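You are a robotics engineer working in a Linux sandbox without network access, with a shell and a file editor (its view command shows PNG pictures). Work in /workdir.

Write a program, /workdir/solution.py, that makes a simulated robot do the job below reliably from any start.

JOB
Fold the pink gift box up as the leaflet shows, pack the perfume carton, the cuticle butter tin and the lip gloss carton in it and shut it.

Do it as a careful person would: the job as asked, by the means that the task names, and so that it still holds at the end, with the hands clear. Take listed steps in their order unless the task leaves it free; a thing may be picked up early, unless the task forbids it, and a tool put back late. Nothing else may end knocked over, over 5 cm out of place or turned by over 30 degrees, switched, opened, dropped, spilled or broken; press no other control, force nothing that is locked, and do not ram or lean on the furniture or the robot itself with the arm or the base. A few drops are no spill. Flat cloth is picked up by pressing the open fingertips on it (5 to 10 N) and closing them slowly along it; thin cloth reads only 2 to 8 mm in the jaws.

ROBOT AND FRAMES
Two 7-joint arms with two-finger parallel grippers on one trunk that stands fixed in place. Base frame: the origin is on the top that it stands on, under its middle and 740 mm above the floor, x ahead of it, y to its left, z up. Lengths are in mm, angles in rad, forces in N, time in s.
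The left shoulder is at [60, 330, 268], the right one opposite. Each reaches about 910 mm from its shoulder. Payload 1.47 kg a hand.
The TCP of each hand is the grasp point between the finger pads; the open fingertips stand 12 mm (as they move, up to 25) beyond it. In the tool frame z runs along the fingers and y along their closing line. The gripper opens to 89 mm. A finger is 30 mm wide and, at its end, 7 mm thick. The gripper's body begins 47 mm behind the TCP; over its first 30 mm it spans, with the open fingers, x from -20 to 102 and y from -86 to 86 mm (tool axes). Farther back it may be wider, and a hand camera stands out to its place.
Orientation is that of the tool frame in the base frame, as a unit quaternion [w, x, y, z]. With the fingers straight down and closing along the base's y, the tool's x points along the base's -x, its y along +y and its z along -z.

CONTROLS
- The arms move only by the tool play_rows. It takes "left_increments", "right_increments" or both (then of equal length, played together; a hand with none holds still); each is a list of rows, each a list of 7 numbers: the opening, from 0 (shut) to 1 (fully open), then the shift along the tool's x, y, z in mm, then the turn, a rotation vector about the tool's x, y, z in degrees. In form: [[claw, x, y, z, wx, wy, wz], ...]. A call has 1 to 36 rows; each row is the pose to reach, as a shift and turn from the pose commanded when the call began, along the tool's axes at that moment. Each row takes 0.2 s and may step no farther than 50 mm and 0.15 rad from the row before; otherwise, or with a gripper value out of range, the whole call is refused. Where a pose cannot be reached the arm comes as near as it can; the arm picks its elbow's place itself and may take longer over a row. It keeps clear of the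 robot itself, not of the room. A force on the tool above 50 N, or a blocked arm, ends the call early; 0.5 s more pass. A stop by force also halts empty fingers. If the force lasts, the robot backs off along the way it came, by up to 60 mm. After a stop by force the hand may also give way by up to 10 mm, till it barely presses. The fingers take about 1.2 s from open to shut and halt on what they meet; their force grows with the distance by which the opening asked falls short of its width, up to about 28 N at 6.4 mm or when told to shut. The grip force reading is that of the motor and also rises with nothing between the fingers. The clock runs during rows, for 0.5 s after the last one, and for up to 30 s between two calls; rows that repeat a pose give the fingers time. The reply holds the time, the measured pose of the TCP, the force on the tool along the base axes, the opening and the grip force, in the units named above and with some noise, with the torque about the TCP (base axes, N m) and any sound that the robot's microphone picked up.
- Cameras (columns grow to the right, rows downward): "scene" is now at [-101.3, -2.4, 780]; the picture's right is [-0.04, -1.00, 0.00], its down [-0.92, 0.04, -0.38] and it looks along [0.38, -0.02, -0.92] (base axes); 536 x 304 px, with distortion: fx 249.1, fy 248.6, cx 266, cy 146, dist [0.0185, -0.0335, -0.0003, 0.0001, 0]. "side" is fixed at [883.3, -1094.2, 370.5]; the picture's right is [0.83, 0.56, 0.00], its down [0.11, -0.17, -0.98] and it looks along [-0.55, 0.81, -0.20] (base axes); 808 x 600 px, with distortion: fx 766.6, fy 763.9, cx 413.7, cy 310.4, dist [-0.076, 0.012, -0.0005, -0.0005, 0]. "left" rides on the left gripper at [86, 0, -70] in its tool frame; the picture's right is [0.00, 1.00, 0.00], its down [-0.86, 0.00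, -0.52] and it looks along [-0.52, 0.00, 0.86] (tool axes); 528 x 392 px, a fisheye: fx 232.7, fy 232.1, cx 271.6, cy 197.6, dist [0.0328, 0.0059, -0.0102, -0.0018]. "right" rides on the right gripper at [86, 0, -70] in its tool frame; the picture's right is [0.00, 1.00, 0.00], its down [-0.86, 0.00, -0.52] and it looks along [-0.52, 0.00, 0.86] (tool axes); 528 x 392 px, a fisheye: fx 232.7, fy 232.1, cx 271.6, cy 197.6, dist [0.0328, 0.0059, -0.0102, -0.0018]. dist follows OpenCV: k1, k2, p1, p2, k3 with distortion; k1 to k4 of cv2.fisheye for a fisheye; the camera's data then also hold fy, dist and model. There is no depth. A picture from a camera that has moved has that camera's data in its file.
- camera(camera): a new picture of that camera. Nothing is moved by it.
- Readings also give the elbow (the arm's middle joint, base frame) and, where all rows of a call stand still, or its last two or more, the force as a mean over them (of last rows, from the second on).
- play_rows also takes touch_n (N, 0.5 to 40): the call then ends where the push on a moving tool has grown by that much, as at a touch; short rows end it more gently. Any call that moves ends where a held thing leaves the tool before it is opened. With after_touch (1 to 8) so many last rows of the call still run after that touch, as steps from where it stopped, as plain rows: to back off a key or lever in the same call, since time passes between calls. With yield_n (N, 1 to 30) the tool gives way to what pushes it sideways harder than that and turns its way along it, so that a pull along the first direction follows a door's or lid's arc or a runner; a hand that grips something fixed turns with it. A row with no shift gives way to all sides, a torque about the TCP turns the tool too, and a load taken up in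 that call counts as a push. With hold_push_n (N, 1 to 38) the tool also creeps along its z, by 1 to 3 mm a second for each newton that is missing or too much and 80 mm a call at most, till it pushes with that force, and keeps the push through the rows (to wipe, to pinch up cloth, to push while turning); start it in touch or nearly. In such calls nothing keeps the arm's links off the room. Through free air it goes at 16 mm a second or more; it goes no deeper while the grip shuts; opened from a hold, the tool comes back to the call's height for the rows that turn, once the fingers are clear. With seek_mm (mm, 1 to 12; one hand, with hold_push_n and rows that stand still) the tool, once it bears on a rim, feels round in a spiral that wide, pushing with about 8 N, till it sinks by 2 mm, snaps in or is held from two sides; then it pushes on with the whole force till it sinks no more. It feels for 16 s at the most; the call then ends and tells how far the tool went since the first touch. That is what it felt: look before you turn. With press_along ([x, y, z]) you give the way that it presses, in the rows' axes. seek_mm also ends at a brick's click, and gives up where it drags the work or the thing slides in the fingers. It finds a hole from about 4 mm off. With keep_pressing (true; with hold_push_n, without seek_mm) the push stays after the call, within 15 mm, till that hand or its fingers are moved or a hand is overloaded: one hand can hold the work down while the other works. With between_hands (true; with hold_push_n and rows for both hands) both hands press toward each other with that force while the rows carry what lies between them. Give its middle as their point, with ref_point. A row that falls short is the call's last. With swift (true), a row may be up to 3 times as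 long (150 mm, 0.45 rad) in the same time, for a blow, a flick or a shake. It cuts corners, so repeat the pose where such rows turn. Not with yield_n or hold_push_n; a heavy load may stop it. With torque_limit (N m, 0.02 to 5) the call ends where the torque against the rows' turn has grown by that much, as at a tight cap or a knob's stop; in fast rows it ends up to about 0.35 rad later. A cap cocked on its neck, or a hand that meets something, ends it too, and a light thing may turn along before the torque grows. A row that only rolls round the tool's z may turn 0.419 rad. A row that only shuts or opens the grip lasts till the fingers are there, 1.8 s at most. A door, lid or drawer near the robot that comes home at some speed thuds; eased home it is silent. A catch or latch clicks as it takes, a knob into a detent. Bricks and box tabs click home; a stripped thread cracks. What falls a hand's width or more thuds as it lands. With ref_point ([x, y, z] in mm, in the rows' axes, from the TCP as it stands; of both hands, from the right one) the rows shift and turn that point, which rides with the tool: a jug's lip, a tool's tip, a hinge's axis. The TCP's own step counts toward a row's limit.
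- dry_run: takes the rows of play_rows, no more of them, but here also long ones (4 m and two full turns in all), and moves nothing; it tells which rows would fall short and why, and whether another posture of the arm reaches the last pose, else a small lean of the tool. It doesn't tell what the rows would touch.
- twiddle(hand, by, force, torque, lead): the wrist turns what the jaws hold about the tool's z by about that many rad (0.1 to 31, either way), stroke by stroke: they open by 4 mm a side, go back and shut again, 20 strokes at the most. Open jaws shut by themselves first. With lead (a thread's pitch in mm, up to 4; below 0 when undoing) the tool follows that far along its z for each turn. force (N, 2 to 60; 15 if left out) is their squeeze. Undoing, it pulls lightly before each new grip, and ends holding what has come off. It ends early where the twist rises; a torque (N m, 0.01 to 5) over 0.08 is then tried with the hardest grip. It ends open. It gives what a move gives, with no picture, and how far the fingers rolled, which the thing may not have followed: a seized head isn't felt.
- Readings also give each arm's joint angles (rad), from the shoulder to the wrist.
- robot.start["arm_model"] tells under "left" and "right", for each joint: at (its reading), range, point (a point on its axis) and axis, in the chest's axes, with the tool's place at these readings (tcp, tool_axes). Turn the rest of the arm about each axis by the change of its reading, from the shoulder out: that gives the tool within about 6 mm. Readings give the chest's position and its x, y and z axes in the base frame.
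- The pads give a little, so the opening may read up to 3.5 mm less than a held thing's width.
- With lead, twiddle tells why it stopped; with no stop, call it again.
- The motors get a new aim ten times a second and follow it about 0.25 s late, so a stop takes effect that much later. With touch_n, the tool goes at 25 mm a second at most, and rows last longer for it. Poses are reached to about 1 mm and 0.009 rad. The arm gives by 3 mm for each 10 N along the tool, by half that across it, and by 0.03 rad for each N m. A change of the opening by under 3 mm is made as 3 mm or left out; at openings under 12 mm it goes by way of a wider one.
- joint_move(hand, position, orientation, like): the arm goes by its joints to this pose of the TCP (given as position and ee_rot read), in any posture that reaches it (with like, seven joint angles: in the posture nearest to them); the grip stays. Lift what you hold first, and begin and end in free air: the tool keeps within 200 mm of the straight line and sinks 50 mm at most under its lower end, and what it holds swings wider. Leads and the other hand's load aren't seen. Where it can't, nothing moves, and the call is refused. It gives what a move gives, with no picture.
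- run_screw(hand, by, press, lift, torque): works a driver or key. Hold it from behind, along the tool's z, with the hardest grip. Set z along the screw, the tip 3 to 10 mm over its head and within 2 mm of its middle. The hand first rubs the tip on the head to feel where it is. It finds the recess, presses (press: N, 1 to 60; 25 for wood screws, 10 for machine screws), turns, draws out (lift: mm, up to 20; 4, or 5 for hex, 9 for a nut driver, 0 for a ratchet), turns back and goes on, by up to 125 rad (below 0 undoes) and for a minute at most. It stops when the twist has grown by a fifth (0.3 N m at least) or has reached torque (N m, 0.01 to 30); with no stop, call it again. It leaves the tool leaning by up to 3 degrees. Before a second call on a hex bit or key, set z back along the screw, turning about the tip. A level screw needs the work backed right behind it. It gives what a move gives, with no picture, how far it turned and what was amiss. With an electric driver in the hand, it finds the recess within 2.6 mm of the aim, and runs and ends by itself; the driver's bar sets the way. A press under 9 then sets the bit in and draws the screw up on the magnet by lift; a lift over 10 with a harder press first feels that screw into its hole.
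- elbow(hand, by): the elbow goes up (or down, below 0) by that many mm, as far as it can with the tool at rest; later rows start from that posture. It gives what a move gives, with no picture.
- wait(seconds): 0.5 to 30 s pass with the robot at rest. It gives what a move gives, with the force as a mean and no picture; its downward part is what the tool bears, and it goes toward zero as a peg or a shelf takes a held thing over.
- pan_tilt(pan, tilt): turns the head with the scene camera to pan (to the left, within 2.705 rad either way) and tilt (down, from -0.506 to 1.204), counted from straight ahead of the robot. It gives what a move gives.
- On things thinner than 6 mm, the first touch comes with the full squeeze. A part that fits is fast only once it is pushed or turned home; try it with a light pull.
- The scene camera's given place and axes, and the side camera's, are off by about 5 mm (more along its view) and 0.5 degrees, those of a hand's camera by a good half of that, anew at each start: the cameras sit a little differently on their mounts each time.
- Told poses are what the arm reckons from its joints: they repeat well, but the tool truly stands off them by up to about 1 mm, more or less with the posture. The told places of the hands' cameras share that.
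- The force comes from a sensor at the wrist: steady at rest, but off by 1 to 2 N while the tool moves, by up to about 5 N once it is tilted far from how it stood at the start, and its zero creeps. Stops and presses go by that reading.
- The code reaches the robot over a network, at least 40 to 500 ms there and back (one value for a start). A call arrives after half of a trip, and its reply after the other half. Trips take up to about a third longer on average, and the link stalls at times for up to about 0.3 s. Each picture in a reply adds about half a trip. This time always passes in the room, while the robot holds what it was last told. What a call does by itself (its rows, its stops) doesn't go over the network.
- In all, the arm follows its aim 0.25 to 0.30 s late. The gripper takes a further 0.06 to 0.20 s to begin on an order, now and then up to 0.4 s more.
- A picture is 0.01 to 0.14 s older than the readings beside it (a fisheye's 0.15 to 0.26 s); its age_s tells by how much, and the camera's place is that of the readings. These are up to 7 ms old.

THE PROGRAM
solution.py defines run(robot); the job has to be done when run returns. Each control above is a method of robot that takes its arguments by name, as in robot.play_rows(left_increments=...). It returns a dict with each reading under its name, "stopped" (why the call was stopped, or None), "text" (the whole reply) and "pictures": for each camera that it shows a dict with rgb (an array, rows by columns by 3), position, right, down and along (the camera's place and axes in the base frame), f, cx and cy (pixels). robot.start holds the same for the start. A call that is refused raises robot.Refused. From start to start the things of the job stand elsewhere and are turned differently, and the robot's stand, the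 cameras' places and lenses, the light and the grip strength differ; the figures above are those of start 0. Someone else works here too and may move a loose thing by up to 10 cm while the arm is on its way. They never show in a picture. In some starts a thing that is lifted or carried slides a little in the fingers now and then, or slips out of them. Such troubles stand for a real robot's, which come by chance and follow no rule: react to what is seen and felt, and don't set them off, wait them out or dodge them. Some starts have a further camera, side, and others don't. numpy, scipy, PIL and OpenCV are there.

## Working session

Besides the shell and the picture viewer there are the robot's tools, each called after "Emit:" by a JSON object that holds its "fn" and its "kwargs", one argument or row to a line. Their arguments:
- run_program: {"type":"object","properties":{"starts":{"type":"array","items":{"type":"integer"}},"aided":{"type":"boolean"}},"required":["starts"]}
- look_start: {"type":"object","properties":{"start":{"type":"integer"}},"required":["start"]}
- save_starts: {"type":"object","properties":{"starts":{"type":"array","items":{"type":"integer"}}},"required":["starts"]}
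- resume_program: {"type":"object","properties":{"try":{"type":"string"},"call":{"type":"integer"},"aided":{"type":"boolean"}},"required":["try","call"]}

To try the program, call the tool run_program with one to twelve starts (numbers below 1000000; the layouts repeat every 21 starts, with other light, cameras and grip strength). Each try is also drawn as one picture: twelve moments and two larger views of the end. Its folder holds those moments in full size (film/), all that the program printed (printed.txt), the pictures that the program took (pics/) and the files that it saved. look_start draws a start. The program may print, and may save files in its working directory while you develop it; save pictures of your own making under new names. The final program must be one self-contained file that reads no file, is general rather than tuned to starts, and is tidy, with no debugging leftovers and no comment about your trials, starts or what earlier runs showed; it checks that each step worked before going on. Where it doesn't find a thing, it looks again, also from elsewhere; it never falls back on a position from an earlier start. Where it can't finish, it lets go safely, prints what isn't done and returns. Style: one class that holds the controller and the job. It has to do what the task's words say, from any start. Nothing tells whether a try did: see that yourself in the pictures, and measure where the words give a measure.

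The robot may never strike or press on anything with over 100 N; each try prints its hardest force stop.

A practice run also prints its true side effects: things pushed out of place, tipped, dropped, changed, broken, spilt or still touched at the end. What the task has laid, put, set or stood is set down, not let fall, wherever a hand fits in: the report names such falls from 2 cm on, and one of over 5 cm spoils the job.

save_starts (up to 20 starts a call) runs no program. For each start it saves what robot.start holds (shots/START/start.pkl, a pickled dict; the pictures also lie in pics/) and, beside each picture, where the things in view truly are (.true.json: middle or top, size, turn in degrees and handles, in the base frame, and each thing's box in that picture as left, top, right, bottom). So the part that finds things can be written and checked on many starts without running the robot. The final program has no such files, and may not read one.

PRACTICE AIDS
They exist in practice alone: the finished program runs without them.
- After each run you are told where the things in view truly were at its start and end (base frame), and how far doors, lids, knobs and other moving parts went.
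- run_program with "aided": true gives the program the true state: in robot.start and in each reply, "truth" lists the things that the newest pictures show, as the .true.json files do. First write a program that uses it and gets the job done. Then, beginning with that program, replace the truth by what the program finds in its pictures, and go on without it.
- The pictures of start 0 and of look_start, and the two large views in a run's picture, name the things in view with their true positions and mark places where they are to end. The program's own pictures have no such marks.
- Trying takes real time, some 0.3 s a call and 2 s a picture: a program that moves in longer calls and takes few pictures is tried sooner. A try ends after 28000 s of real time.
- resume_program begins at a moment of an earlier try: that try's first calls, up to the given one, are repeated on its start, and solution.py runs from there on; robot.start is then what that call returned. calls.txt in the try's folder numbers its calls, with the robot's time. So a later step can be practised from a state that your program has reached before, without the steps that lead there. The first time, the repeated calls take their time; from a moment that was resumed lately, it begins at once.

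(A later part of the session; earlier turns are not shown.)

Emit:
{"fn": "run_program", "kwargs": {
  "starts": [70,81,66,67,74,86,100,103,69,72],
  "aided": true
}}

```text
start 70: the program ran to its end; ended at 2283 s after 918 calls; force stops 0; side effects: none; picture: runs/086_start70/film.png
truly, at the start (base frame, mm): pink gift box middle [42.0, -169.0, 2.0], turned -84.0 degrees; perfume carton middle [57.0, -566.0, 13.0], turned -174.0 degrees; pink gift box inside top [46.0, -169.0, 3.0], turned -84.0 degrees; cuticle butter tin middle [48.0, -487.0, 13.0], turned -174.0 degrees; lip gloss carton middle [65.0, -636.0, 13.0], turned -174.0 degrees; gift box leaflet middle [442.0, -303.0, 133.0], turned -93.0 degrees; pink gift box tuck flap middle [290.0, -142.0, 2.0], turned to -0.0 degrees (shut 90.0, open 0.0); pink gift box left lid wing middle [199.0, -46.0, 2.0], turned to 0.0 degrees (shut 90.0, open 0.0); pink gift box lid middle [211.0, -151.0, 2.0], turned to -0.0 degrees (shut 90.0, open 0.0); present tray middle [56.0, -556.0, 5.0], turned -174.0 degrees; pink gift box right lid wing middle [222.0, -256.0, 2.0], turned to 0.0 degrees (shut 90.0, open 0.0); pink gift box left back ear middle [114.0, -47.0, 2.0], turned to 0.0 degrees (shut 90.0, open 0.0); pink gift box back wall middle [127.0, -160.0, 2.0], turned to -0.0 degrees (shut 90.0, open 0.0)
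truly, at the end (base frame, mm): pink gift box middle [216.0, -99.0, 2.0], turned -165.0 degrees; perfume carton middle [171.0, -120.0, 12.0], turned -77.0 degrees; pink gift box inside top [217.0, -103.0, 3.0], turned -165.0 degrees; cuticle butter tin middle [227.0, -120.0, 12.0], turned -27.0 degrees; lip gloss carton middle [272.0, -89.0, 12.0], turned -74.0 degrees; pink gift box left wall top middle [303.0, -76.0, 64.0], turned to 91.8 degrees (shut 90.0, open 0.0); pink gift box lid middle [216.0, -99.0, 62.0], turned to 91.2 degrees (shut 90.0, open 0.0); pink gift box left lid wing middle [296.0, -79.0, 39.0], turned to 89.0 degrees (shut 90.0, open 0.0); pink gift box left inner wall middle [300.0, -77.0, 33.0], turned to 87.5 degrees (shut 90.0, open 0.0); pink gift box left outer wall middle [306.0, -75.0, 33.0], turned to 89.6 degrees (shut 90.0, open 0.0); pink gift box left back ear middle [311.0, -105.0, 31.0], turned to 89.5 degrees (shut 90.0, open 0.0); pink gift box left front ear middle [295.0, -47.0, 32.0], turned to 89.5 degrees (shut 90.0, open 0.0); pink gift box back wall middle [229.0, -151.0, 33.0], turned to 91.2 degrees (shut 90.0, open 0.0); pink gift box tuck flap middle [203.0, -49.0, 32.0], turned to 88.4 degrees (shut 90.0, open 0.0); pink gift box front wall middle [202.0, -46.0, 33.0], turned to 89.2 degrees (shut 90.0, open 0.0); pink gift box right wall top middle [129.0, -122.0, 65.0], turned to 88.3 degrees (shut 90.0, open 0.0)
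truly, parts that move: pink gift box tuck flap turns from 90 (shut) to 0 (open) degrees: -0 at the start, -0 to 138.7 on the way, 88.4 at the end; pink gift box left lid wing turns from 90 (shut) to 0 (open) degrees: 0 at the start, -0.1 to 149.6 on the way, 89 at the end; pink gift box lid turns from 90 (shut) to 0 (open) degrees: -0 at the start, -34.8 to 91.3 on the way, 91.2 at the end; pink gift box right lid wing turns from 90 (shut) to 0 (open) degrees: 0 at the start, 0 to 149.4 on the way, 89 at the end; pink gift box left back ear turns from 90 (shut) to 0 (open) degrees: 0 at the start, -7.8 to 139.8 on the way, 89.5 at the end; pink gift box back wall turns from 90 (shut) to 0 (open) degrees: -0 at the start, -0.1 to 140 on the way, 91.2 at the end; pink gift box right back ear turns from 90 (shut) to 0 (open) degrees: 0 at the start, -1 to 137.2 on the way, 89.5 at the end; pink gift box right outer wall turns from 90 (shut) to 0 (open) degrees: -0 at the start, -0 to 90.4 on the way, 89.6 at the end

start 81: the program ran to its end; ended at 2438 s after 973 calls; force stops 0; side effects: none; picture: runs/086_start81/film.png
truly, at the start (base frame, mm): pink gift box middle [55.0, -163.0, 2.0], turned -83.0 degrees; perfume carton middle [92.0, -523.0, 13.0], turned -71.0 degrees; pink gift box inside top [59.0, -163.0, 3.0], turned -83.0 degrees; cuticle butter tin middle [16.0, -549.0, 13.0], turned -71.0 degrees; lip gloss carton middle [158.0, -501.0, 13.0], turned -71.0 degrees; gift box leaflet middle [434.0, -154.0, 133.0], turned -81.0 degrees; present tray middle [83.0, -527.0, 5.0], turned -71.0 degrees; pink gift box tuck flap middle [303.0, -135.0, 2.0], turned to -0.0 degrees (shut 90.0, open 0.0); pink gift box left lid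 wing middle [211.0, -39.0, 2.0], turned to 0.0 degrees (shut 90.0, open 0.0); pink gift box lid middle [223.0, -144.0, 2.0], turned to -0.0 degrees (shut 90.0, open 0.0); pink gift box right lid wing middle [235.0, -248.0, 2.0], turned to 0.0 degrees (shut 90.0, open 0.0); pink gift box left back ear middle [125.0, -41.0, 2.0], turned to 0.0 degrees (shut 90.0, open 0.0); pink gift box back wall middle [140.0, -153.0, 2.0], turned to -0.0 degrees (shut 90.0, open 0.0); pink gift box right back ear middle [151.0, -267.0, 2.0], turned to 0.0 degrees (shut 90.0, open 0.0); pink gift box right inner wall middle [77.0, -356.0, 2.0], turned to 0.0 degrees (shut 90.0, open 0.0)
truly, at the end (base frame, mm): pink gift box middle [197.0, -118.0, 2.0], turned -165.0 degrees; perfume carton middle [147.0, -145.0, 12.0], turned 106.0 degrees; pink gift box inside top [198.0, -122.0, 3.0], turned -165.0 degrees; cuticle butter tin middle [206.0, -140.0, 12.0], turned 65.0 degrees; lip gloss carton middle [249.0, -105.0, 12.0], turned 112.0 degrees; pink gift box left wall top middle [284.0, -95.0, 64.0], turned to 92.5 degrees (shut 90.0, open 0.0); pink gift box left lid wing middle [277.0, -98.0, 39.0], turned to 89.0 degrees (shut 90.0, open 0.0); pink gift box left outer wall middle [287.0, -94.0, 33.0], turned to 89.6 degrees (shut 90.0, open 0.0); pink gift box left inner wall middle [281.0, -96.0, 33.0], turned to 86.9 degrees (shut 90.0, open 0.0); pink gift box left back ear middle [292.0, -123.0, 31.0], turned to 89.5 degrees (shut 90.0, open 0.0); pink gift box lid middle [197.0, -119.0, 62.0], turned to 91.1 degrees (shut 90.0, open 0.0); pink gift box left front ear middle [276.0, -65.0, 32.0], turned to 89.5 degrees (shut 90.0, open 0.0); gift box leaflet middle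 [436.0, -155.0, 133.0], turned -82.0 degrees; pink gift box back wall middle [211.0, -170.0, 33.0], turned to 91.2 degrees (shut 90.0, open 0.0); pink gift box tuck flap middle [184.0, -69.0, 32.0], turned to 88.5 degrees (shut 90.0, open 0.0); pink gift box front wall middle [183.0, -66.0, 33.0], turned to 89.2 degrees (shut 90.0, open 0.0)
truly, parts that move: pink gift box tuck flap turns from 90 (shut) to 0 (open) degrees: -0 at the start, -0 to 139.8 on the way, 88.5 at the end; pink gift box left lid wing turns from 90 (shut) to 0 (open) degrees: 0 at the start, 0 to 150.4 on the way, 89 at the end; pink gift box lid turns from 90 (shut) to 0 (open) degrees: -0 at the start, -35.3 to 91.4 on the way, 91.1 at the end; pink gift box right lid wing turns from 90 (shut) to 0 (open) degrees: 0 at the start, 0 to 152.6 on the way, 90.5 at the end; pink gift box left back ear turns from 90 (shut) to 0 (open) degrees: 0 at the start, -7.9 to 139.4 on the way, 89.5 at the end; pink gift box back wall turns from 90 (shut) to 0 (open) degrees: -0 at the start, -0 to 140 on the way, 91.2 at the end; pink gift box right back ear turns from 90 (shut) to 0 (open) degrees: 0 at the start, -1 to 137.1 on the way, 89.5 at the end; pink gift box right inner wall turns from 90 (shut) to 0 (open) degrees: 0 at the start, 0 to 107.8 on the way, 86.9 at the end

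start 66: the program ran to its end; ended at 2182 s after 871 calls; force stops 1, the hardest at 53 N; side effects: none; picture: runs/086_start66/film.png
truly, at the start (base frame, mm): pink gift box middle [98.0, -140.0, 2.0], turned -87.0 degrees; perfume carton middle [205.0, -554.0, 13.0], turned 116.0 degrees; pink gift box inside top [102.0, -140.0, 3.0], turned -87.0 degrees; cuticle butter tin middle [277.0, -519.0, 13.0], turned 116.0 degrees; lip gloss carton middle [142.0, -585.0, 13.0], turned 116.0 degrees; gift box leaflet middle [482.0, -169.0, 133.0], turned -89.0 degrees; pink gift box tuck flap middle [347.0, -126.0, 2.0], turned to -0.0 degrees (shut 90.0, open 0.0); pink gift box left lid wing middle [262.0, -26.0, 2.0], turned to 0.0 degrees (shut 90.0, open 0.0); pink gift box lid middle [267.0, -131.0, 2.0], turned to -0.0 degrees (shut 90.0, open 0.0); present tray middle [214.0, -550.0, 5.0], turned 116.0 degrees; pink gift box right lid wing middle [273.0, -236.0, 2.0], turned to 0.0 degrees (shut 90.0, open 0.0); pink gift box left back ear middle [176.0, -22.0, 2.0], turned to 0.0 degrees (shut 90.0, open 0.0); pink gift box back wall middle [184.0, -136.0, 2.0], turned to -0.0 degrees (shut 90.0, open 0.0); pink gift box right back ear middle [188.0, -249.0, 2.0], turned to 0.0 degrees (shut 90.0, open 0.0); pink gift box right inner wall middle [109.0, -334.0, 2.0], turned to 0.0 degrees (shut 90.0, open 0.0); pink gift box left outer wall middle [91.0, -15.0, 2.0], turned to -0.0 degrees (shut 90.0, open 0.0)
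truly, at the end (base frame, mm): pink gift box middle [222.0, -264.0, 2.0], turned 127.0 degrees; perfume carton middle [180.0, -216.0, 12.0], turned -144.0 degrees; pink gift box inside top [218.0, -266.0, 3.0], turned 127.0 degrees; cuticle butter tin middle [204.0, -274.0, 12.0], turned -61.0 degrees; lip gloss carton middle [254.0, -310.0, 12.0], turned -142.0 degrees; pink gift box tuck flap middle [252.0, -241.0, 125.0], turned to 86.0 degrees (shut 90.0, open 0.0); pink gift box left lid wing middle [270.0, -331.0, 88.0], turned to 87.9 degrees (shut 90.0, open 0.0); pink gift box lid middle [206.0, -275.0, 104.0], turned to 42.1 degrees (shut 90.0, open 0.0); pink gift box left wall top middle [276.0, -336.0, 65.0], turned to 90.9 degrees (shut 90.0, open 0.0); pink gift box right lid wing middle [170.0, -199.0, 88.0], turned to 88.3 degrees (shut 90.0, open 0.0); pink gift box left back ear middle [252.0, -354.0, 32.0], turned to 89.5 degrees (shut 90.0, open 0.0); pink gift box left outer wall middle [278.0, -338.0, 33.0], turned to 89.6 degrees (shut 90.0, open 0.0); pink gift box left inner wall middle [274.0, -333.0, 33.0], turned to 88.4 degrees (shut 90.0, open 0.0); pink gift box right wall top middle [167.0, -192.0, 64.0], turned to 91.7 degrees (shut 90.0, open 0.0); pink gift box front wall middle [265.0, -231.0, 33.0], turned to 89.5 degrees (shut 90.0, open 0.0); pink gift box right front ear middle [191.0, -174.0, 32.0], turned to 89.5 degrees (shut 90.0, open 0.0)
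truly, parts that move: pink gift box tuck flap turns from 90 (shut) to 0 (open) degrees: -0 at the start, -0 to 145.4 on the way, 86 at the end; pink gift box left lid wing turns from 90 (shut) to 0 (open) degrees: 0 at the start, 0 to 149.9 on the way, 87.9 at the end; pink gift box lid turns from 90 (shut) to 0 (open) degrees: -0 at the start, -34.8 to 75.1 on the way, 42.1 at the end; pink gift box right lid wing turns from 90 (shut) to 0 (open) degrees: 0 at the start, 0 to 148.9 on the way, 88.3 at the end; pink gift box left back ear turns from 90 (shut) to 0 (open) degrees: 0 at the start, -7.5 to 139 on the way, 89.5 at the end; pink gift box back wall turns from 90 (shut) to 0 (open) degrees: -0 at the start, -0.1 to 139.8 on the way, 89.8 at the end; pink gift box right back ear turns from 90 (shut) to 0 (open) degrees: 0 at the start, -1 to 138 on the way, 89.5 at the end; pink gift box right inner wall turns from 90 (shut) to 0 (open) degrees: 0 at the start, 0 to 109.5 on the way, 87.7 at the end

start 67: the program ran to its end; ended at 2299 s after 821 calls; force stops 2, the hardest at 52 N; side effects: none; picture: runs/086_start67/film.png
truly, at the start (base frame, mm): pink gift box middle [102.0, -144.0, 2.0], turned -83.0 degrees; perfume carton middle [203.0, -553.0, 13.0], turned 113.0 degrees; pink gift box inside top [106.0, -143.0, 3.0], turned -83.0 degrees; cuticle butter tin middle [276.0, -521.0, 13.0], turned 113.0 degrees; lip gloss carton middle [138.0, -581.0, 13.0], turned 113.0 degrees; gift box leaflet middle [493.0, -145.0, 133.0], turned -82.0 degrees; pink gift box tuck flap middle [350.0, -114.0, 2.0], turned to -0.0 degrees (shut 90.0, open 0.0); present tray middle [212.0, -549.0, 5.0], turned 113.0 degrees;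 pink gift box left lid wing middle [258.0, -19.0, 2.0], turned to 0.0 degrees (shut 90.0, open 0.0); pink gift box lid middle [270.0, -124.0, 2.0], turned to -0.0 degrees (shut 90.0, open 0.0); pink gift box right lid wing middle [283.0, -228.0, 2.0], turned to 0.0 degrees (shut 90.0, open 0.0); pink gift box left back ear middle [172.0, -21.0, 2.0], turned to 0.0 degrees (shut 90.0, open 0.0); pink gift box back wall middle [187.0, -134.0, 2.0], turned to -0.0 degrees (shut 90.0, open 0.0); pink gift box right inner wall middle [125.0, -336.0, 2.0], turned to 0.0 degrees (shut 90.0, open 0.0); pink gift box right wall top middle [121.0, -302.0, 2.0], turned to 0.0 degrees (shut 90.0, open 0.0); pink gift box right back ear middle [199.0, -247.0, 2.0], turned to 0.0 degrees (shut 90.0, open 0.0)
truly, at the end (base frame, mm): pink gift box middle [208.0, -276.0, 2.0], turned 138.0 degrees; perfume carton middle [158.0, -244.0, 12.0], turned -132.0 degrees; pink gift box inside top [205.0, -279.0, 3.0], turned 138.0 degrees; cuticle butter tin middle [194.0, -296.0, 12.0], turned -53.0 degrees; lip gloss carton middle [251.0, -321.0, 12.0], turned -132.0 degrees; pink gift box tuck flap middle [229.0, -253.0, 138.0], turned to 79.8 degrees (shut 90.0, open 0.0); pink gift box right lid wing middle [143.0, -225.0, 94.0], turned to 89.2 degrees (shut 90.0, open 0.0); pink gift box right wall top middle [141.0, -216.0, 64.0], turned to 93.0 degrees (shut 90.0, open 0.0); pink gift box lid middle [191.0, -294.0, 107.0], turned to 35.3 degrees (shut 90.0, open 0.0); pink gift box right front ear middle [161.0, -193.0, 32.0], turned to 89.5 degrees (shut 90.0, open 0.0); pink gift box right outer wall middle [138.0, -213.0, 33.0], turned to 89.6 degrees (shut 90.0, open 0.0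); pink gift box right inner wall middle [143.0, -218.0, 33.0], turned to 86.3 degrees (shut 90.0, open 0.0); pink gift box front wall middle [244.0, -236.0, 33.0], turned to 90.1 degrees (shut 90.0, open 0.0); pink gift box right back ear middle [120.0, -238.0, 32.0], turned to 89.5 degrees (shut 90.0, open 0.0); pink gift box left lid wing middle [266.0, -335.0, 94.0], turned to 88.1 degrees (shut 90.0, open 0.0); pink gift box back wall middle [171.0, -316.0, 33.0], turned to 89.7 degrees (shut 90.0, open 0.0)
truly, parts that move: pink gift box tuck flap turns from 90 (shut) to 0 (open) degrees: -0 at the start, -0 to 143.8 on the way, 79.8 at the end; pink gift box left lid wing turns from 90 (shut) to 0 (open) degrees: 0 at the start, 0 to 149.4 on the way, 88.1 at the end; pink gift box lid turns from 90 (shut) to 0 (open) degrees: -0 at the start, -35.6 to 75.1 on the way, 35.3 at the end; pink gift box right lid wing turns from 90 (shut) to 0 (open) degrees: 0 at the start, 0 to 150.2 on the way, 89.2 at the end; pink gift box left back ear turns from 90 (shut) to 0 (open) degrees: 0 at the start, -6.7 to 140.1 on the way, 89.5 at the end; pink gift box back wall turns from 90 (shut) to 0 (open) degrees: -0 at the start, -0.1 to 139.4 on the way, 89.7 at the end; pink gift box right inner wall turns from 90 (shut) to 0 (open) degrees: 0 at the start, 0 to 109.4 on the way, 86.3 at the end; pink gift box right wall top turns from 90 (shut) to 0 (open) degrees: 0 at the start, -1 to 94.8 on the way, 93 at the end

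start 74: the program ran to its end; ended at 2525 s after 958 calls; force stops 0; side effects: none; picture: runs/086_start74/film.png
truly, at the start (base frame, mm): pink gift box middle [103.0, -153.0, 2.0], turned -92.0 degrees; perfume carton middle [155.0, -503.0, 13.0], turned 95.0 degrees; pink gift box inside top [107.0, -153.0, 3.0], turned -92.0 degrees; cuticle butter tin middle [235.0, -496.0, 13.0], turned 95.0 degrees; lip gloss carton middle [85.0, -510.0, 13.0], turned 95.0 degrees; gift box leaflet middle [486.0, -153.0, 133.0], turned -90.0 degrees; present tray middle [165.0, -502.0, 5.0], turned 95.0 degrees; pink gift box tuck flap middle [352.0, -162.0, 2.0], turned to -0.0 degrees (shut 90.0, open 0.0); pink gift box left lid wing middle [276.0, -54.0, 2.0], turned to 0.0 degrees (shut 90.0, open 0.0); pink gift box lid middle [272.0, -159.0, 2.0], turned to -0.0 degrees (shut 90.0, open 0.0); pink gift box left back ear middle [191.0, -42.0, 2.0], turned to 0.0 degrees (shut 90.0, open 0.0); pink gift box right inner wall middle [95.0, -347.0, 2.0], turned to 0.0 degrees (shut 90.0, open 0.0); pink gift box back wall middle [188.0, -156.0, 2.0], turned to -0.0 degrees (shut 90.0, open 0.0); pink gift box right lid wing middle [268.0, -264.0, 2.0], turned to 0.0 degrees (shut 90.0, open 0.0); pink gift box right wall top middle [97.0, -312.0, 2.0], turned to 0.0 degrees (shut 90.0, open 0.0); pink gift box right outer wall middle [98.0, -277.0, 2.0], turned to -0.0 degrees (shut 90.0, open 0.0)
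truly, at the end (base frame, mm): pink gift box middle [301.0, -199.0, 2.0], turned 91.0 degrees; perfume carton middle [295.0, -144.0, 12.0], turned 179.0 degrees; pink gift box inside top [297.0, -199.0, 3.0], turned 91.0 degrees; cuticle butter tin middle [281.0, -200.0, 12.0], turned -159.0 degrees; lip gloss carton middle [297.0, -253.0, 12.0], turned -179.0 degrees; pink gift box left wall top middle [302.0, -289.0, 64.0], turned to 91.7 degrees (shut 90.0, open 0.0); pink gift box left front ear middle [332.0, -289.0, 32.0], turned to 89.5 degrees (shut 90.0, open 0.0); pink gift box lid middle [301.0, -199.0, 62.0], turned to 91.3 degrees (shut 90.0, open 0.0); pink gift box left lid wing middle [301.0, -281.0, 39.0], turned to 89.0 degrees (shut 90.0, open 0.0); pink gift box left inner wall middle [302.0, -285.0, 33.0], turned to 87.6 degrees (shut 90.0, open 0.0); pink gift box left outer wall middle [302.0, -292.0, 33.0], turned to 89.6 degrees (shut 90.0, open 0.0); pink gift box front wall middle [355.0, -198.0, 33.0], turned to 89.2 degrees (shut 90.0, open 0.0); pink gift box tuck flap middle [352.0, -198.0, 32.0], turned to 88.3 degrees (shut 90.0, open 0.0); gift box leaflet middle [489.0, -151.0, 133.0], turned -91.0 degrees; pink gift box left back ear middle [272.0, -289.0, 31.0], turned to 89.5 degrees (shut 90.0, open 0.0); pink gift box back wall middle [248.0, -199.0, 33.0], turned to 91.2 degrees (shut 90.0, open 0.0)
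truly, parts that move: pink gift box tuck flap turns from 90 (shut) to 0 (open) degrees: -0 at the start, -0 to 141 on the way, 88.3 at the end; pink gift box left lid wing turns from 90 (shut) to 0 (open) degrees: 0 at the start, 0 to 149.2 on the way, 89 at the end; pink gift box lid turns from 90 (shut) to 0 (open) degrees: -0 at the start, -35.2 to 91.3 on the way, 91.3 at the end; pink gift box left back ear turns from 90 (shut) to 0 (open) degrees: 0 at the start, -8.7 to 138.1 on the way, 89.5 at the end; pink gift box right inner wall turns from 90 (shut) to 0 (open) degrees: 0 at the start, 0 to 109.5 on the way, 89.4 at the end; pink gift box back wall turns from 90 (shut) to 0 (open) degrees: -0 at the start, -0.1 to 140.4 on the way, 91.2 at the end; pink gift box right lid wing turns from 90 (shut) to 0 (open) degrees: 0 at the start, 0 to 150.5 on the way, 89.1 at the end; pink gift box right wall top turns from 90 (shut) to 0 (open) degrees: 0 at the start, 0 to 94.9 on the way, 90 at the end

start 86: the program ran to its end; ended at 362 s after 168 calls; force stops 0; side effects: none; picture: runs/086_start86/film.png
truly, at the start (base frame, mm): pink gift box middle [100.0, -158.0, 2.0], turned -94.0 degrees; perfume carton middle [186.0, -546.0, 13.0], turned -83.0 degrees; pink gift box inside top [104.0, -158.0, 3.0], turned -94.0 degrees; cuticle butter tin middle [107.0, -556.0, 13.0], turned -83.0 degrees; lip gloss carton middle [256.0, -538.0, 13.0], turned -83.0 degrees; gift box leaflet middle [492.0, -152.0, 133.0], turned -94.0 degrees; present tray middle [177.0, -548.0, 5.0], turned -83.0 degrees; pink gift box left lid wing middle [277.0, -65.0, 2.0], turned to 0.0 degrees (shut 90.0, open 0.0); pink gift box tuck flap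 middle [349.0, -175.0, 2.0], turned to -0.0 degrees (shut 90.0, open 0.0); pink gift box lid middle [269.0, -170.0, 2.0], turned to -0.0 degrees (shut 90.0, open 0.0); pink gift box left back ear middle [192.0, -50.0, 2.0], turned to 0.0 degrees (shut 90.0, open 0.0); pink gift box right inner wall middle [87.0, -352.0, 2.0], turned to 0.0 degrees (shut 90.0, open 0.0); pink gift box back wall middle [186.0, -164.0, 2.0], turned to -0.0 degrees (shut 90.0, open 0.0); pink gift box right wall top middle [89.0, -318.0, 2.0], turned to 0.0 degrees (shut 90.0, open 0.0); pink gift box right lid wing middle [262.0, -275.0, 2.0], turned to 0.0 degrees (shut 90.0, open 0.0); pink gift box left outer wall middle [109.0, -33.0, 2.0], turned to -0.0 degrees (shut 90.0, open 0.0)
truly, at the end (base frame, mm): pink gift box middle [288.0, -221.0, 2.0], turned -85.0 degrees; perfume carton middle [186.0, -546.0, 13.0], turned -83.0 degrees; pink gift box inside top [292.0, -221.0, 3.0], turned -85.0 degrees; cuticle butter tin middle [107.0, -556.0, 13.0], turned -83.0 degrees; lip gloss carton middle [256.0, -538.0, 13.0], turned -83.0 degrees; pink gift box back wall middle [373.0, -213.0, 2.0], turned to -0.0 degrees (shut 90.0, open 0.0); pink gift box front wall middle [203.0, -229.0, 2.0], turned to 0.0 degrees (shut 90.0, open 0.0); pink gift box left back ear middle [362.0, -100.0, 2.0], turned to 0.8 degrees (shut 90.0, open 0.0); pink gift box left outer wall middle [277.0, -97.0, 2.0], turned to 0.0 degrees (shut 90.0, open 0.0); pink gift box right back ear middle [382.0, -327.0, 2.0], turned to 0.6 degrees (shut 90.0, open 0.0); pink gift box right outer wall middle [300.0, -346.0, 2.0], turned to 0.0 degrees (shut 90.0, open 0.0); pink gift box lid middle [457.0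, -206.0, 2.0], turned to -0.0 degrees (shut 90.0, open 0.0); pink gift box left wall top middle [274.0, -62.0, 2.0], turned to 0.1 degrees (shut 90.0, open 0.0); pink gift box left front ear middle [194.0, -116.0, 2.0], turned to 0.0 degrees (shut 90.0, open 0.0); pink gift box right front ear middle [215.0, -342.0, 2.0], turned to 0.0 degrees (shut 90.0, open 0.0); pink gift box right wall top middle [303.0, -380.0, 2.0], turned to 0.1 degrees (shut 90.0, open 0.0)
truly, parts that move: pink gift box left lid wing turns from 90 (shut) to 0 (open) degrees: 0 at the start, 0 to 0.8 on the way, 0.8 at the end; pink gift box tuck flap turns from 90 (shut) to 0 (open) degrees: -0 at the start, -0 to 0.6 on the way, 0.4 at the end; pink gift box lid turns from 90 (shut) to 0 (open) degrees: -0 at the start, -0 to -0 on the way, -0 at the end; pink gift box left back ear turns from 90 (shut) to 0 (open) degrees: 0 at the start, 0 to 0.8 on the way, 0.8 at the end; pink gift box right inner wall turns from 90 (shut) to 0 (open) degrees: 0 at the start, 0 to 0 on the way, 0 at the end; pink gift box back wall turns from 90 (shut) to 0 (open) degrees: -0 at the start, -0 to -0 on the way, -0 at the end; pink gift box right wall top turns from 90 (shut) to 0 (open) degrees: 0 at the start, 0 to 0.1 on the way, 0.1 at the end; pink gift box right lid wing turns from 90 (shut) to 0 (open) degrees: 0 at the start, 0 to 0.5 on the way, 0.5 at the end

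start 100: the program ran to its end; ended at 2608 s after 989 calls; force stops 0; side effects: none; picture: runs/086_start100/film.png
truly, at the start (base frame, mm): pink gift box middle [87.0, -159.0, 2.0], turned -102.0 degrees; perfume carton middle [212.0, -532.0, 13.0], turned -14.0 degrees; pink gift box inside top [91.0, -160.0, 3.0], turned -102.0 degrees; cuticle butter tin middle [193.0, -610.0, 13.0], turned -14.0 degrees; lip gloss carton middle [228.0, -464.0, 13.0], turned -14.0 degrees; pink gift box left lid wing middle [275.0, -93.0, 2.0], turned to 0.0 degrees (shut 90.0, open 0.0); gift box leaflet middle [473.0, -268.0, 133.0], turned -97.0 degrees; pink gift box tuck flap middle [331.0, -213.0, 2.0], turned to -0.0 degrees (shut 90.0, open 0.0); pink gift box left back ear middle [194.0, -66.0, 2.0], turned to 0.0 degrees (shut 90.0, open 0.0); pink gift box lid middle [252.0, -195.0, 2.0], turned to -0.0 degrees (shut 90.0, open 0.0); present tray middle [209.0, -542.0, 5.0], turned -14.0 degrees; pink gift box back wall middle [171.0, -177.0, 2.0], turned to -0.0 degrees (shut 90.0, open 0.0); pink gift box left inner wall middle [129.0, 31.0, 2.0], turned to 0.0 degrees (shut 90.0, open 0.0); pink gift box left wall top middle [121.0, -3.0, 2.0], turned to 0.0 degrees (shut 90.0, open 0.0); pink gift box left outer wall middle [114.0, -37.0, 2.0], turned to -0.0 degrees (shut 90.0, open 0.0); pink gift box right lid wing middle [230.0, -298.0, 2.0], turned to 0.0 degrees (shut 90.0, open 0.0)
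truly, at the end (base frame, mm): pink gift box middle [580.0, 62.0, 2.0], turned -119.0 degrees; perfume carton middle [560.0, 12.0, 12.0], turned 150.0 degrees; cuticle butter tin middle [601.0, 56.0, 12.0], turned 137.0 degrees; lip gloss carton middle [611.0, 110.0, 12.0], turned 152.0 degrees; pink gift box right wall top middle [536.0, -17.0, 64.0], turned to 92.4 degrees (shut 90.0, open 0.0); pink gift box lid middle [580.0, 62.0, 63.0], turned to 90.3 degrees (shut 90.0, open 0.0); pink gift box right lid wing middle [541.0, -9.0, 40.0], turned to 91.5 degrees (shut 90.0, open 0.0); pink gift box right outer wall middle [534.0, -20.0, 33.0], turned to 89.6 degrees (shut 90.0, open 0.0); pink gift box right back ear middle [562.0, -31.0, 31.0], turned to 89.5 degrees (shut 90.0, open 0.0); pink gift box right front ear middle [509.0, -2.0, 32.0], turned to 89.5 degrees (shut 90.0, open 0.0); pink gift box back wall middle [626.0, 36.0, 33.0], turned to 91.1 degrees (shut 90.0, open 0.0); pink gift box tuck flap middle [535.0, 87.0, 34.0], turned to 89.3 degrees (shut 90.0, open 0.0); pink gift box front wall middle [532.0, 89.0, 33.0], turned to 89.3 degrees (shut 90.0, open 0.0); pink gift box left wall top middle [624.0, 141.0, 64.0], turned to 91.9 degrees (shut 90.0, open 0.0); pink gift box left lid wing middle [621.0, 133.0, 40.0], turned to 89.0 degrees (shut 90.0, open 0.0); gift box leaflet middle [477.0, -270.0, 133.0], turned -97.0 degrees
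truly, parts that move: pink gift box left lid wing turns from 90 (shut) to 0 (open) degrees: 0 at the start, 0 to 150.5 on the way, 89 at the end; pink gift box tuck flap turns from 90 (shut) to 0 (open) degrees: -0 at the start, -0 to 139.4 on the way, 89.3 at the end; pink gift box left back ear turns from 90 (shut) to 0 (open) degrees: 0 at the start, -6.1 to 141.2 on the way, 89.5 at the end; pink gift box lid turns from 90 (shut) to 0 (open) degrees: -0 at the start, -35.5 to 91.5 on the way, 90.3 at the end; pink gift box back wall turns from 90 (shut) to 0 (open) degrees: -0 at the start, -0.1 to 138.8 on the way, 91.1 at the end; pink gift box left inner wall turns from 90 (shut) to 0 (open) degrees: 0 at the start, 0 to 107.1 on the way, 87.5 at the end; pink gift box left wall top turns from 90 (shut) to 0 (open) degrees: 0 at the start, -1.1 to 94.9 on the way, 91.9 at the end; pink gift box left outer wall turns from 90 (shut) to 0 (open) degrees: -0 at the start, -0 to 90.4 on the way, 89.6 at the end

start 103: the program ran to its end; ended at 2442 s after 858 calls; force stops 0; side effects: none; picture: runs/086_start103/film.png
truly, at the start (base frame, mm): pink gift box middle [112.0, -170.0, 2.0], turned -91.0 degrees; perfume carton middle [110.0, -569.0, 13.0], turned -149.0 degrees; pink gift box inside top [116.0, -170.0, 3.0], turned -91.0 degrees; cuticle butter tin middle [69.0, -500.0, 13.0], turned -149.0 degrees; lip gloss carton middle [146.0, -629.0, 13.0], turned -149.0 degrees; gift box leaflet middle [487.0, -161.0, 133.0], turned -92.0 degrees; pink gift box tuck flap middle [361.0, -175.0, 2.0], turned to -0.0 degrees (shut 90.0, open 0.0); pink gift box left lid wing middle [283.0, -68.0, 2.0], turned to 0.0 degrees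 (shut 90.0, open 0.0); pink gift box lid middle [281.0, -173.0, 2.0], turned to -0.0 degrees (shut 90.0, open 0.0); present tray middle [105.0, -560.0, 5.0], turned -149.0 degrees; pink gift box left back ear middle [198.0, -58.0, 2.0], turned to 0.0 degrees (shut 90.0, open 0.0); pink gift box right lid wing middle [279.0, -278.0, 2.0], turned to 0.0 degrees (shut 90.0, open 0.0); pink gift box back wall middle [197.0, -172.0, 2.0], turned to -0.0 degrees (shut 90.0, open 0.0); pink gift box right inner wall middle [108.0, -364.0, 2.0], turned to 0.0 degrees (shut 90.0, open 0.0); pink gift box right back ear middle [194.0, -285.0, 2.0], turned to 0.0 degrees (shut 90.0, open 0.0); pink gift box left outer wall middle [114.0, -45.0, 2.0], turned to -0.0 degrees (shut 90.0, open 0.0)
truly, at the end (base frame, mm): pink gift box middle [301.0, -201.0, 2.0], turned 90.0 degrees; perfume carton middle [291.0, -145.0, 12.0], turned 0.0 degrees; pink gift box inside top [297.0, -201.0, 3.0], turned 90.0 degrees; cuticle butter tin middle [280.0, -202.0, 12.0], turned -90.0 degrees; lip gloss carton middle [297.0, -254.0, 12.0], turned -179.0 degrees; pink gift box left wall top middle [302.0, -291.0, 64.0], turned to 92.3 degrees (shut 90.0, open 0.0); pink gift box left front ear middle [333.0, -291.0, 32.0], turned to 89.5 degrees (shut 90.0, open 0.0); pink gift box left lid wing middle [301.0, -283.0, 39.0], turned to 89.0 degrees (shut 90.0, open 0.0); pink gift box left outer wall middle [302.0, -295.0, 33.0], turned to 89.6 degrees (shut 90.0, open 0.0); pink gift box left inner wall middle [302.0, -287.0, 33.0], turned to 87.0 degrees (shut 90.0, open 0.0); pink gift box left back ear middle [272.0, -291.0, 31.0], turned to 89.5 degrees (shut 90.0, open 0.0); pink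 gift box lid middle [301.0, -201.0, 62.0], turned to 91.2 degrees (shut 90.0, open 0.0); gift box leaflet middle [487.0, -162.0, 133.0], turned -92.0 degrees; pink gift box front wall middle [356.0, -201.0, 33.0], turned to 89.2 degrees (shut 90.0, open 0.0); pink gift box tuck flap middle [353.0, -201.0, 32.0], turned to 88.4 degrees (shut 90.0, open 0.0); pink gift box back wall middle [248.0, -201.0, 33.0], turned to 91.2 degrees (shut 90.0, open 0.0)
truly, parts that move: pink gift box tuck flap turns from 90 (shut) to 0 (open) degrees: -0 at the start, -0 to 142.4 on the way, 88.4 at the end; pink gift box left lid wing turns from 90 (shut) to 0 (open) degrees: 0 at the start, 0 to 150.6 on the way, 89 at the end; pink gift box lid turns from 90 (shut) to 0 (open) degrees: -0 at the start, -35.1 to 91.3 on the way, 91.2 at the end; pink gift box left back ear turns from 90 (shut) to 0 (open) degrees: 0 at the start, -8.8 to 138.4 on the way, 89.5 at the end; pink gift box right lid wing turns from 90 (shut) to 0 (open) degrees: 0 at the start, 0 to 151.6 on the way, 89.8 at the end; pink gift box back wall turns from 90 (shut) to 0 (open) degrees: -0 at the start, -0.1 to 140.4 on the way, 91.2 at the end; pink gift box right inner wall turns from 90 (shut) to 0 (open) degrees: 0 at the start, 0 to 109.1 on the way, 85.6 at the end; pink gift box right back ear turns from 90 (shut) to 0 (open) degrees: 0 at the start, -1.1 to 137.8 on the way, 89.5 at the end

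start 69: the program ran to its end; ended at 1933 s after 773 calls; force stops 0; side effects: none; picture: runs/086_start69/film.png
truly, at the start (base frame, mm): pink gift box middle [144.0, -140.0, 2.0], turned 71.0 degrees; perfume carton middle [428.0, 42.0, 13.0], turned 142.0 degrees; pink gift box inside top [140.0, -139.0, 3.0], turned 71.0 degrees; cuticle butter tin middle [477.0, 106.0, 13.0], turned 142.0 degrees; lip gloss carton middle [386.0, -13.0, 13.0], turned 142.0 degrees; present tray middle [434.0, 50.0, 5.0], turned 142.0 degrees; pink gift box right inner wall middle [208.0, 43.0, 2.0], turned to 0.0 degrees (shut 90.0, open 0.0); pink gift box right front ear middle [261.0, -61.0, 2.0], turned to -0.0 degrees (shut 90.0, open 0.0); pink gift box right wall top middle [197.0, 10.0, 2.0], turned to 0.0 degrees (shut 90.0, open 0.0); pink gift box front wall middle [224.0, -169.0, 2.0], turned to 0.0 degrees (shut 90.0, open 0.0); pink gift box left front ear middle [185.0, -276.0, 2.0], turned to -0.0 degrees (shut 90.0, open 0.0); pink gift box right outer wall middle [185.0, -22.0, 2.0], turned to -0.0 degrees (shut 90.0, open 0.0); pink gift box left outer wall middle [102.0, -258.0, 2.0], turned to -0.0 degrees (shut 90.0, open 0.0); pink gift box right back ear middle [102.0, -5.0, 2.0], turned to 0.0 degrees (shut 90.0, open 0.0); pink gift box left wall top middle [90.0, -291.0, 2.0], turned to 0.0 degrees (shut 90.0, open 0.0)
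truly, at the end (base frame, mm): pink gift box middle [260.0, -100.0, 2.0], turned 135.0 degrees; perfume carton middle [292.0, -147.0, 12.0], turned -134.0 degrees; cuticle butter tin middle [244.0, -116.0, 12.0], turned -16.0 degrees; lip gloss carton middle [220.0, -66.0, 12.0], turned -135.0 degrees; pink gift box left wall top middle [324.0, -163.0, 64.0], turned to 91.3 degrees (shut 90.0, open 0.0); pink gift box left back ear middle [303.0, -184.0, 31.0], turned to 89.5 degrees (shut 90.0, open 0.0); pink gift box left outer wall middle [326.0, -166.0, 33.0], turned to 89.6 degrees (shut 90.0, open 0.0); pink gift box left lid wing middle [318.0, -159.0, 39.0], turned to 89.0 degrees (shut 90.0, open 0.0); pink gift box left inner wall middle [321.0, -161.0, 33.0], turned to 88.1 degrees (shut 90.0, open 0.0); pink gift box left front ear middle [346.0, -142.0, 32.0], turned to 89.5 degrees (shut 90.0, open 0.0); present tray middle [448.0, 76.0, 5.0], turned 134.0 degrees; pink gift box lid middle [260.0, -100.0, 62.0], turned to 91.3 degrees (shut 90.0, open 0.0); pink gift box back wall middle [222.0, -138.0, 33.0], turned to 91.2 degrees (shut 90.0, open 0.0); pink gift box tuck flap middle [296.0, -63.0, 32.0], turned to 88.3 degrees (shut 90.0, open 0.0); pink gift box front wall middle [298.0, -61.0, 33.0], turned to 89.2 degrees (shut 90.0, open 0.0); pink gift box right front ear middle [218.0, -15.0, 32.0], turned to 89.5 degrees (shut 90.0, open 0.0)
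truly, parts that move: pink gift box right inner wall turns from 90 (shut) to 0 (open) degrees: 0 at the start, 0 to 108.2 on the way, 85 at the end; pink gift box right front ear turns from 90 (shut) to 0 (open) degrees: -0 at the start, -7.6 to 140.3 on the way, 89.5 at the end; pink gift box right wall top turns from 90 (shut) to 0 (open) degrees: 0 at the start, 0 to 97.8 on the way, 94.4 at the end; pink gift box front wall turns from 90 (shut) to 0 (open) degrees: 0 at the start, 0 to 138.6 on the way, 89.2 at the end; pink gift box left front ear turns from 90 (shut) to 0 (open) degrees: -0 at the start, -7.6 to 139.8 on the way, 89.5 at the end; pink gift box right outer wall turns from 90 (shut) to 0 (open) degrees: -0 at the start, -0 to 90.4 on the way, 89.6 at the end; pink gift box left outer wall turns from 90 (shut) to 0 (open) degrees: -0 at the start, -0.2 to 90.4 on the way, 89.6 at the end; pink gift box right back ear turns from 90 (shut) to 0 (open) degrees: 0 at the start, -1.1 to 137.4 on the way, 89.5 at the end

start 72: the program ran to its end; ended at 103 s after 66 calls; force stops 0; side effects: none; picture: runs/086_start72/film.png
truly, at the start (base frame, mm): pink gift box middle [184.0, -114.0, 2.0], turned 56.0 degrees; perfume carton middle [505.0, 158.0, 13.0], turned -65.0 degrees; pink gift box inside top [181.0, -111.0, 3.0], turned 56.0 degrees; cuticle butter tin middle [432.0, 125.0, 13.0], turned -65.0 degrees; lip gloss carton middle [569.0, 187.0, 13.0], turned -65.0 degrees; pink gift box right front ear middle [318.0, -66.0, 2.0], turned to -0.0 degrees (shut 90.0, open 0.0); pink gift box front wall middle [255.0, -161.0, 2.0], turned to 0.0 degrees (shut 90.0, open 0.0); pink gift box right outer wall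 middle [254.0, -10.0, 2.0], turned to -0.0 degrees (shut 90.0, open 0.0); pink gift box right wall top middle [273.0, 19.0, 2.0], turned to 0.0 degrees (shut 90.0, open 0.0); pink gift box right inner wall middle [292.0, 48.0, 2.0], turned to 0.0 degrees (shut 90.0, open 0.0); present tray middle [496.0, 154.0, 5.0], turned -65.0 degrees; pink gift box right back ear middle [178.0, 28.0, 2.0], turned to 0.0 degrees (shut 90.0, open 0.0); pink gift box left front ear middle [191.0, -255.0, 2.0], turned to -0.0 degrees (shut 90.0, open 0.0); pink gift box back wall middle [113.0, -66.0, 2.0], turned to -0.0 degrees (shut 90.0, open 0.0); pink gift box left outer wall middle [115.0, -218.0, 2.0], turned to -0.0 degrees (shut 90.0, open 0.0); pink gift box right lid wing middle [102.0, 68.0, 2.0], turned to 0.0 degrees (shut 90.0, open 0.0)
truly, at the end (base frame, mm): pink gift box middle [184.0, -114.0, 2.0], turned 56.0 degrees; perfume carton middle [505.0, 158.0, 13.0], turned -65.0 degrees; pink gift box inside top [181.0, -111.0, 3.0], turned 56.0 degrees; cuticle butter tin middle [432.0, 125.0, 13.0], turned -65.0 degrees; lip gloss carton middle [569.0, 187.0, 13.0], turned -65.0 degrees; pink gift box right front ear middle [318.0, -66.0, 2.0], turned to -0.0 degrees (shut 90.0, open 0.0); pink gift box front wall middle [255.0, -161.0, 2.0], turned to 0.0 degrees (shut 90.0, open 0.0); pink gift box right outer wall middle [254.0, -10.0, 2.0], turned to -0.0 degrees (shut 90.0, open 0.0); pink gift box right wall top middle [273.0, 19.0, 2.0], turned to 0.0 degrees (shut 90.0, open 0.0); pink gift box right inner wall middle [292.0, 48.0, 2.0], turned to 0.0 degrees (shut 90.0, open 0.0); pink gift box right back ear middle [178.0, 28.0, 2.0], turned to 0.0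 degrees (shut 90.0, open 0.0); pink gift box back wall middle [113.0, -66.0, 2.0], turned to -0.0 degrees (shut 90.0, open 0.0); pink gift box left front ear middle [191.0, -255.0, 2.0], turned to -0.0 degrees (shut 90.0, open 0.0); pink gift box left outer wall middle [115.0, -218.0, 2.0], turned to -0.0 degrees (shut 90.0, open 0.0); pink gift box left wall top middle [96.0, -247.0, 2.0], turned to 0.0 degrees (shut 90.0, open 0.0); pink gift box right lid wing middle [102.0, 68.0, 2.0], turned to 0.0 degrees (shut 90.0, open 0.0)
truly, parts that move: pink gift box right front ear turns from 90 (shut) to 0 (open) degrees: -0 at the start, -0 to -0 on the way, -0 at the end; pink gift box front wall turns from 90 (shut) to 0 (open) degrees: 0 at the start, 0 to 0 on the way, 0 at the end; pink gift box right outer wall turns from 90 (shut) to 0 (open) degrees: -0 at the start, -0 to -0 on the way, -0 at the end; pink gift box right wall top turns from 90 (shut) to 0 (open) degrees: 0 at the start, 0 to 0 on the way, 0 at the end; pink gift box right inner wall turns from 90 (shut) to 0 (open) degrees: 0 at the start, 0 to 0 on the way, 0 at the end; pink gift box right back ear turns from 90 (shut) to 0 (open) degrees: 0 at the start, 0 to 0 on the way, 0 at the end; pink gift box left front ear turns from 90 (shut) to 0 (open) degrees: -0 at the start, -0 to -0 on the way, -0 at the end; pink gift box back wall turns from 90 (shut) to 0 (open) degrees: -0 at the start, -0 to -0 on the way, -0 at the end
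```

```bash
cd /workdir; for s in 70 81 66 67 74 86 100 103 69 72; do echo "== $s"; grep -E "PRINT|CRASH|  ! " runs/086_start$s/full.txt | grep '\*' | grep -v "click" | cut -c1-220; done
```

```text
== 70
#50 [127/9]* PRINT Trying again to move the leaflet aside: the leaflet is not between the fingers
#774 [2651/176]*   ! left hand out of reach, approached as far as the arm can: row 14 (row 14: the arm would meet the other arm; short by 6.0 mm and 0.087 rad)
#774 [2651/176]* PRINT Trying again to fold a wing of the lid: the left hand fell short
#776 [2654/176]*   ! left hand out of reach, approached as far as the arm can: row 1 (row 1: the arm would meet the other arm; short by 11.0 mm and 0.0 rad)
#918 [3032/198]* PRINT The box is folded, packed and shut.
== 81
#163 [549/51]* PRINT Trying again to bend the tuck flap: there is no free way for the right hand
#201 [670/71]* PRINT Trying again to fold the back wall up: there is no free way for the right hand
#245 [829/90]* PRINT Trying again to turn a front ear in: there is no free way for the right hand
#799 [2776/206]*   ! left hand out of reach, approached as far as the arm can: row 23 (row 23: the arm would meet the robot's body; short by 11.0 mm and 0.122 rad)
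#799 [2776/206]* PRINT Trying again to fold a wing of the lid: the left hand fell short
#800 [2777/206]*   ! left hand out of reach, approached as far as the arm can: row 1 (row 1: the arm would meet the other arm; short by 38.0 mm and 0.0 rad)
#942 [3161/228]* PRINT Trying again to put the leaflet back: the fingers did not come down over the leaflet
#973 [3216/232]* PRINT The box is folded, packed and shut.
== 66
#796 [2880/181]* PRINT Trying again to bring the lid down: stopped in row 3 (right hand): the force on the tool passed its limit at 53 N (the readings are from after the stop); the commanded pose is now the measured one
#821 [2939/191]* PRINT Trying again to bring the lid down: the box is not where it was
#828 [2958/196]* PRINT Trying again to bring the lid down: the box is not where it was
#850 [3016/203]* PRINT Trying again to bring the lid down: something is in the way of the right hand
#861 [3053/210]* PRINT Trying again to bring the lid down: something is in the way of the left hand
#869 [3071/213]* PRINT Stopped: could not bring the lid down. Not done: shut the box, tidy up.
== 67
#741 [2809/167]* PRINT Trying again to bring the lid down: stopped in row 3 (right hand): the force on the tool passed its limit at 52 N (the readings are from after the stop); the commanded pose is now the measured one
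#760 [2866/175]* PRINT Trying again to bring the lid down: the box is not where it was
#769 [2888/179]* PRINT Trying again to bring the lid down: the box is not where it was
#805 [2987/187]* PRINT Trying again to bring the lid down: something is in the way of the left hand
#817 [3025/194]* PRINT Trying again to bring the lid down: stopped in row 1 (left hand): the force on the tool passed its limit at 50 N (the readings are from after the stop); the commanded pose is now the measured one
#820 [3034/195]* PRINT Stopped: could not bring the lid down. Not done: shut the box, tidy up.
== 74
#123 [394/27]*   ! left hand out of reach, approached as far as the arm can: row 18 (row 18: the arm would meet the other arm; short by 16.0 mm and 0.017 rad)
#123 [394/27]* PRINT Trying again to fold the front wall up: the left hand fell short
#958 [3318/235]* PRINT The box is folded, packed and shut.
== 86
#42 [153/13]*   ! left hand out of reach, approached as far as the arm can: row 4 (row 4: the arm would meet the other arm; short by 26.0 mm and 0.0 rad)
#42 [153/13]* PRINT Trying again to fold the front wall up: the left hand fell short
#43 [154/13]*   ! left hand out of reach, approached as far as the arm can: row 1 (row 1: the arm would meet the other arm; short by 38.0 mm and 0.0 rad)
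#44 [156/14]*   ! right hand out of reach, approached as far as the arm can: row 3 (row 3: the arm would meet the other arm; short by 35.0 mm and 0.017 rad)
#152 [417/35]* PRINT Trying again to fold the front wall up: there is no free way for the left hand
#156 [436/43]* PRINT Trying again to fold the front wall up: there is no free way for the left hand
#161 [455/50]* PRINT Trying again to fold the front wall up: there is no free way for the left hand
#166 [478/58]* PRINT Trying again to fold the front wall up: there is no free way for the left hand
#168 [484/59]* PRINT Stopped: could not fold the front wall up. Not done: fold the box up, pack the presents, shut the box, tidy up.
== 100
#804 [2828/184]* PRINT Trying again to bring the lid down: something is in the way of the right hand
#841 [2915/193]* PRINT Trying again to bring the lid down: something is in the way of the right hand
#873 [3000/203]* PRINT Trying again to bring the lid down: something is in the way of the left hand
#989 [3293/238]* PRINT The box is folded, packed and shut.
== 103
#858 [3101/188]* PRINT The box is folded, packed and shut.
== 69
#773 [2708/143]* PRINT The box is folded, packed and shut.
== 72
#11 [27/1]*   ! the left upper arm leant on something, up to 44 N
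#12 [29/1]*   ! the left upper arm leant on something, up to 36 N
#65 [154/7]* PRINT Stopped: the blank, the leaflet or the tray of presents cannot be found. Not done: find the things, make room, fold the box up, pack the presents, shut the box, tidy up.
```

```bash
cd /workdir && cut -c1-200 runs/086_start72/full.txt | head -40; sed -n 1,16p runs/086_start72/calls.txt | cut -c1-160
```

```text
#10 [20/1]* survey [1.07, 1.33, 0.9, 0.39] [14.  80.6 44.6] [-76.8  56.   40.4] [ 330.  -270.4   45.4] [ 180. -112.   54.]
#11 [27/1]*   ! the left upper arm leant on something, up to 44 N
#12 [29/1]*   ! the left upper arm leant on something, up to 36 N
#12 [29/1] square left [ 0.8 -1.   0.   2.2  0.5  1.8 -0.7] [0.728, -0.728, 0.368, 2.229, 0.239, 1.606, -0.293] |  | l[0. 0. 0.] r[ 0. -0. -0.] [ 184. -114.   56.]
#16 [41/2] square right [ 0.2  0.3  0.   1.3  0.1  1.6 -0.1] [0.284, 0.318, -0.03, 1.253, 0.009, 1.571, -0.007] |  | l[0. 0. 0.] r[ 0. -0. -0.] [ 184. -114.   56.]
#27 [69/3]* survey [1.06, 1.16, 0.92, 0.27] [14.8 79.9 44.3] [-97.6  71.1  39.2] [ 608.1 -495.2   -0.4] [ 180. -112.   54.]
#29 [77/3] square left [ 1.1  0.1  0.   2.  -0.1  1.1  0. ] [0.93, 0.08, 0.12, 1.972, -0.009, 1.094, 0.007] |  | l[ 0.  0. -0.] r[ 0. -0. -0.] [ 184. -114.   56.]
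#43 [110/5]* survey [1.04, 1.16, 0.92, 0.17] [15.8 79.2 43.9] [-98.4  72.4  39.3] [418.3 640.5 130.4] [ 180. -112.   54.]
#48 [123/5] square right [-0.5 -0.7  0.   2.  -0.2  1.8  0.3] [-0.494, -0.607, -0.168, 1.984, -0.105, 1.758, 0.138] |  | l[0. 0. 0.] r[-0. -0. -0.] [ 184. -114.   56.]
#60 [142/7]* survey [1.04, 1.17, 0.9, 0.1] [15.3 80.1 44.2] [-95.8  80.5  40.4] [465.8 585.8 135.9] [ 180. -112.   54.]
#65 [154/7]* PRINT Stopped: the blank, the leaflet or the tray of presents cannot be found. Not done: find the things, make room, fold the box up, pack the presents, shut the box, tidy up.
1 2.7 s pan_tilt
2 3.0 s camera
3 5.0 s pan_tilt
4 5.1 s camera
5 7.1 s pan_tilt
6 7.2 s camera
7 9.2 s pan_tilt
8 9.3 s camera
9 11.3 s pan_tilt
10 11.5 s camera
11 18.1 s play_rows
12 19.7 s joint_move
13 20.7 s play_rows
14 20.8 s camera
15 27.6 s play_rows
16 28.9 s joint_move
```

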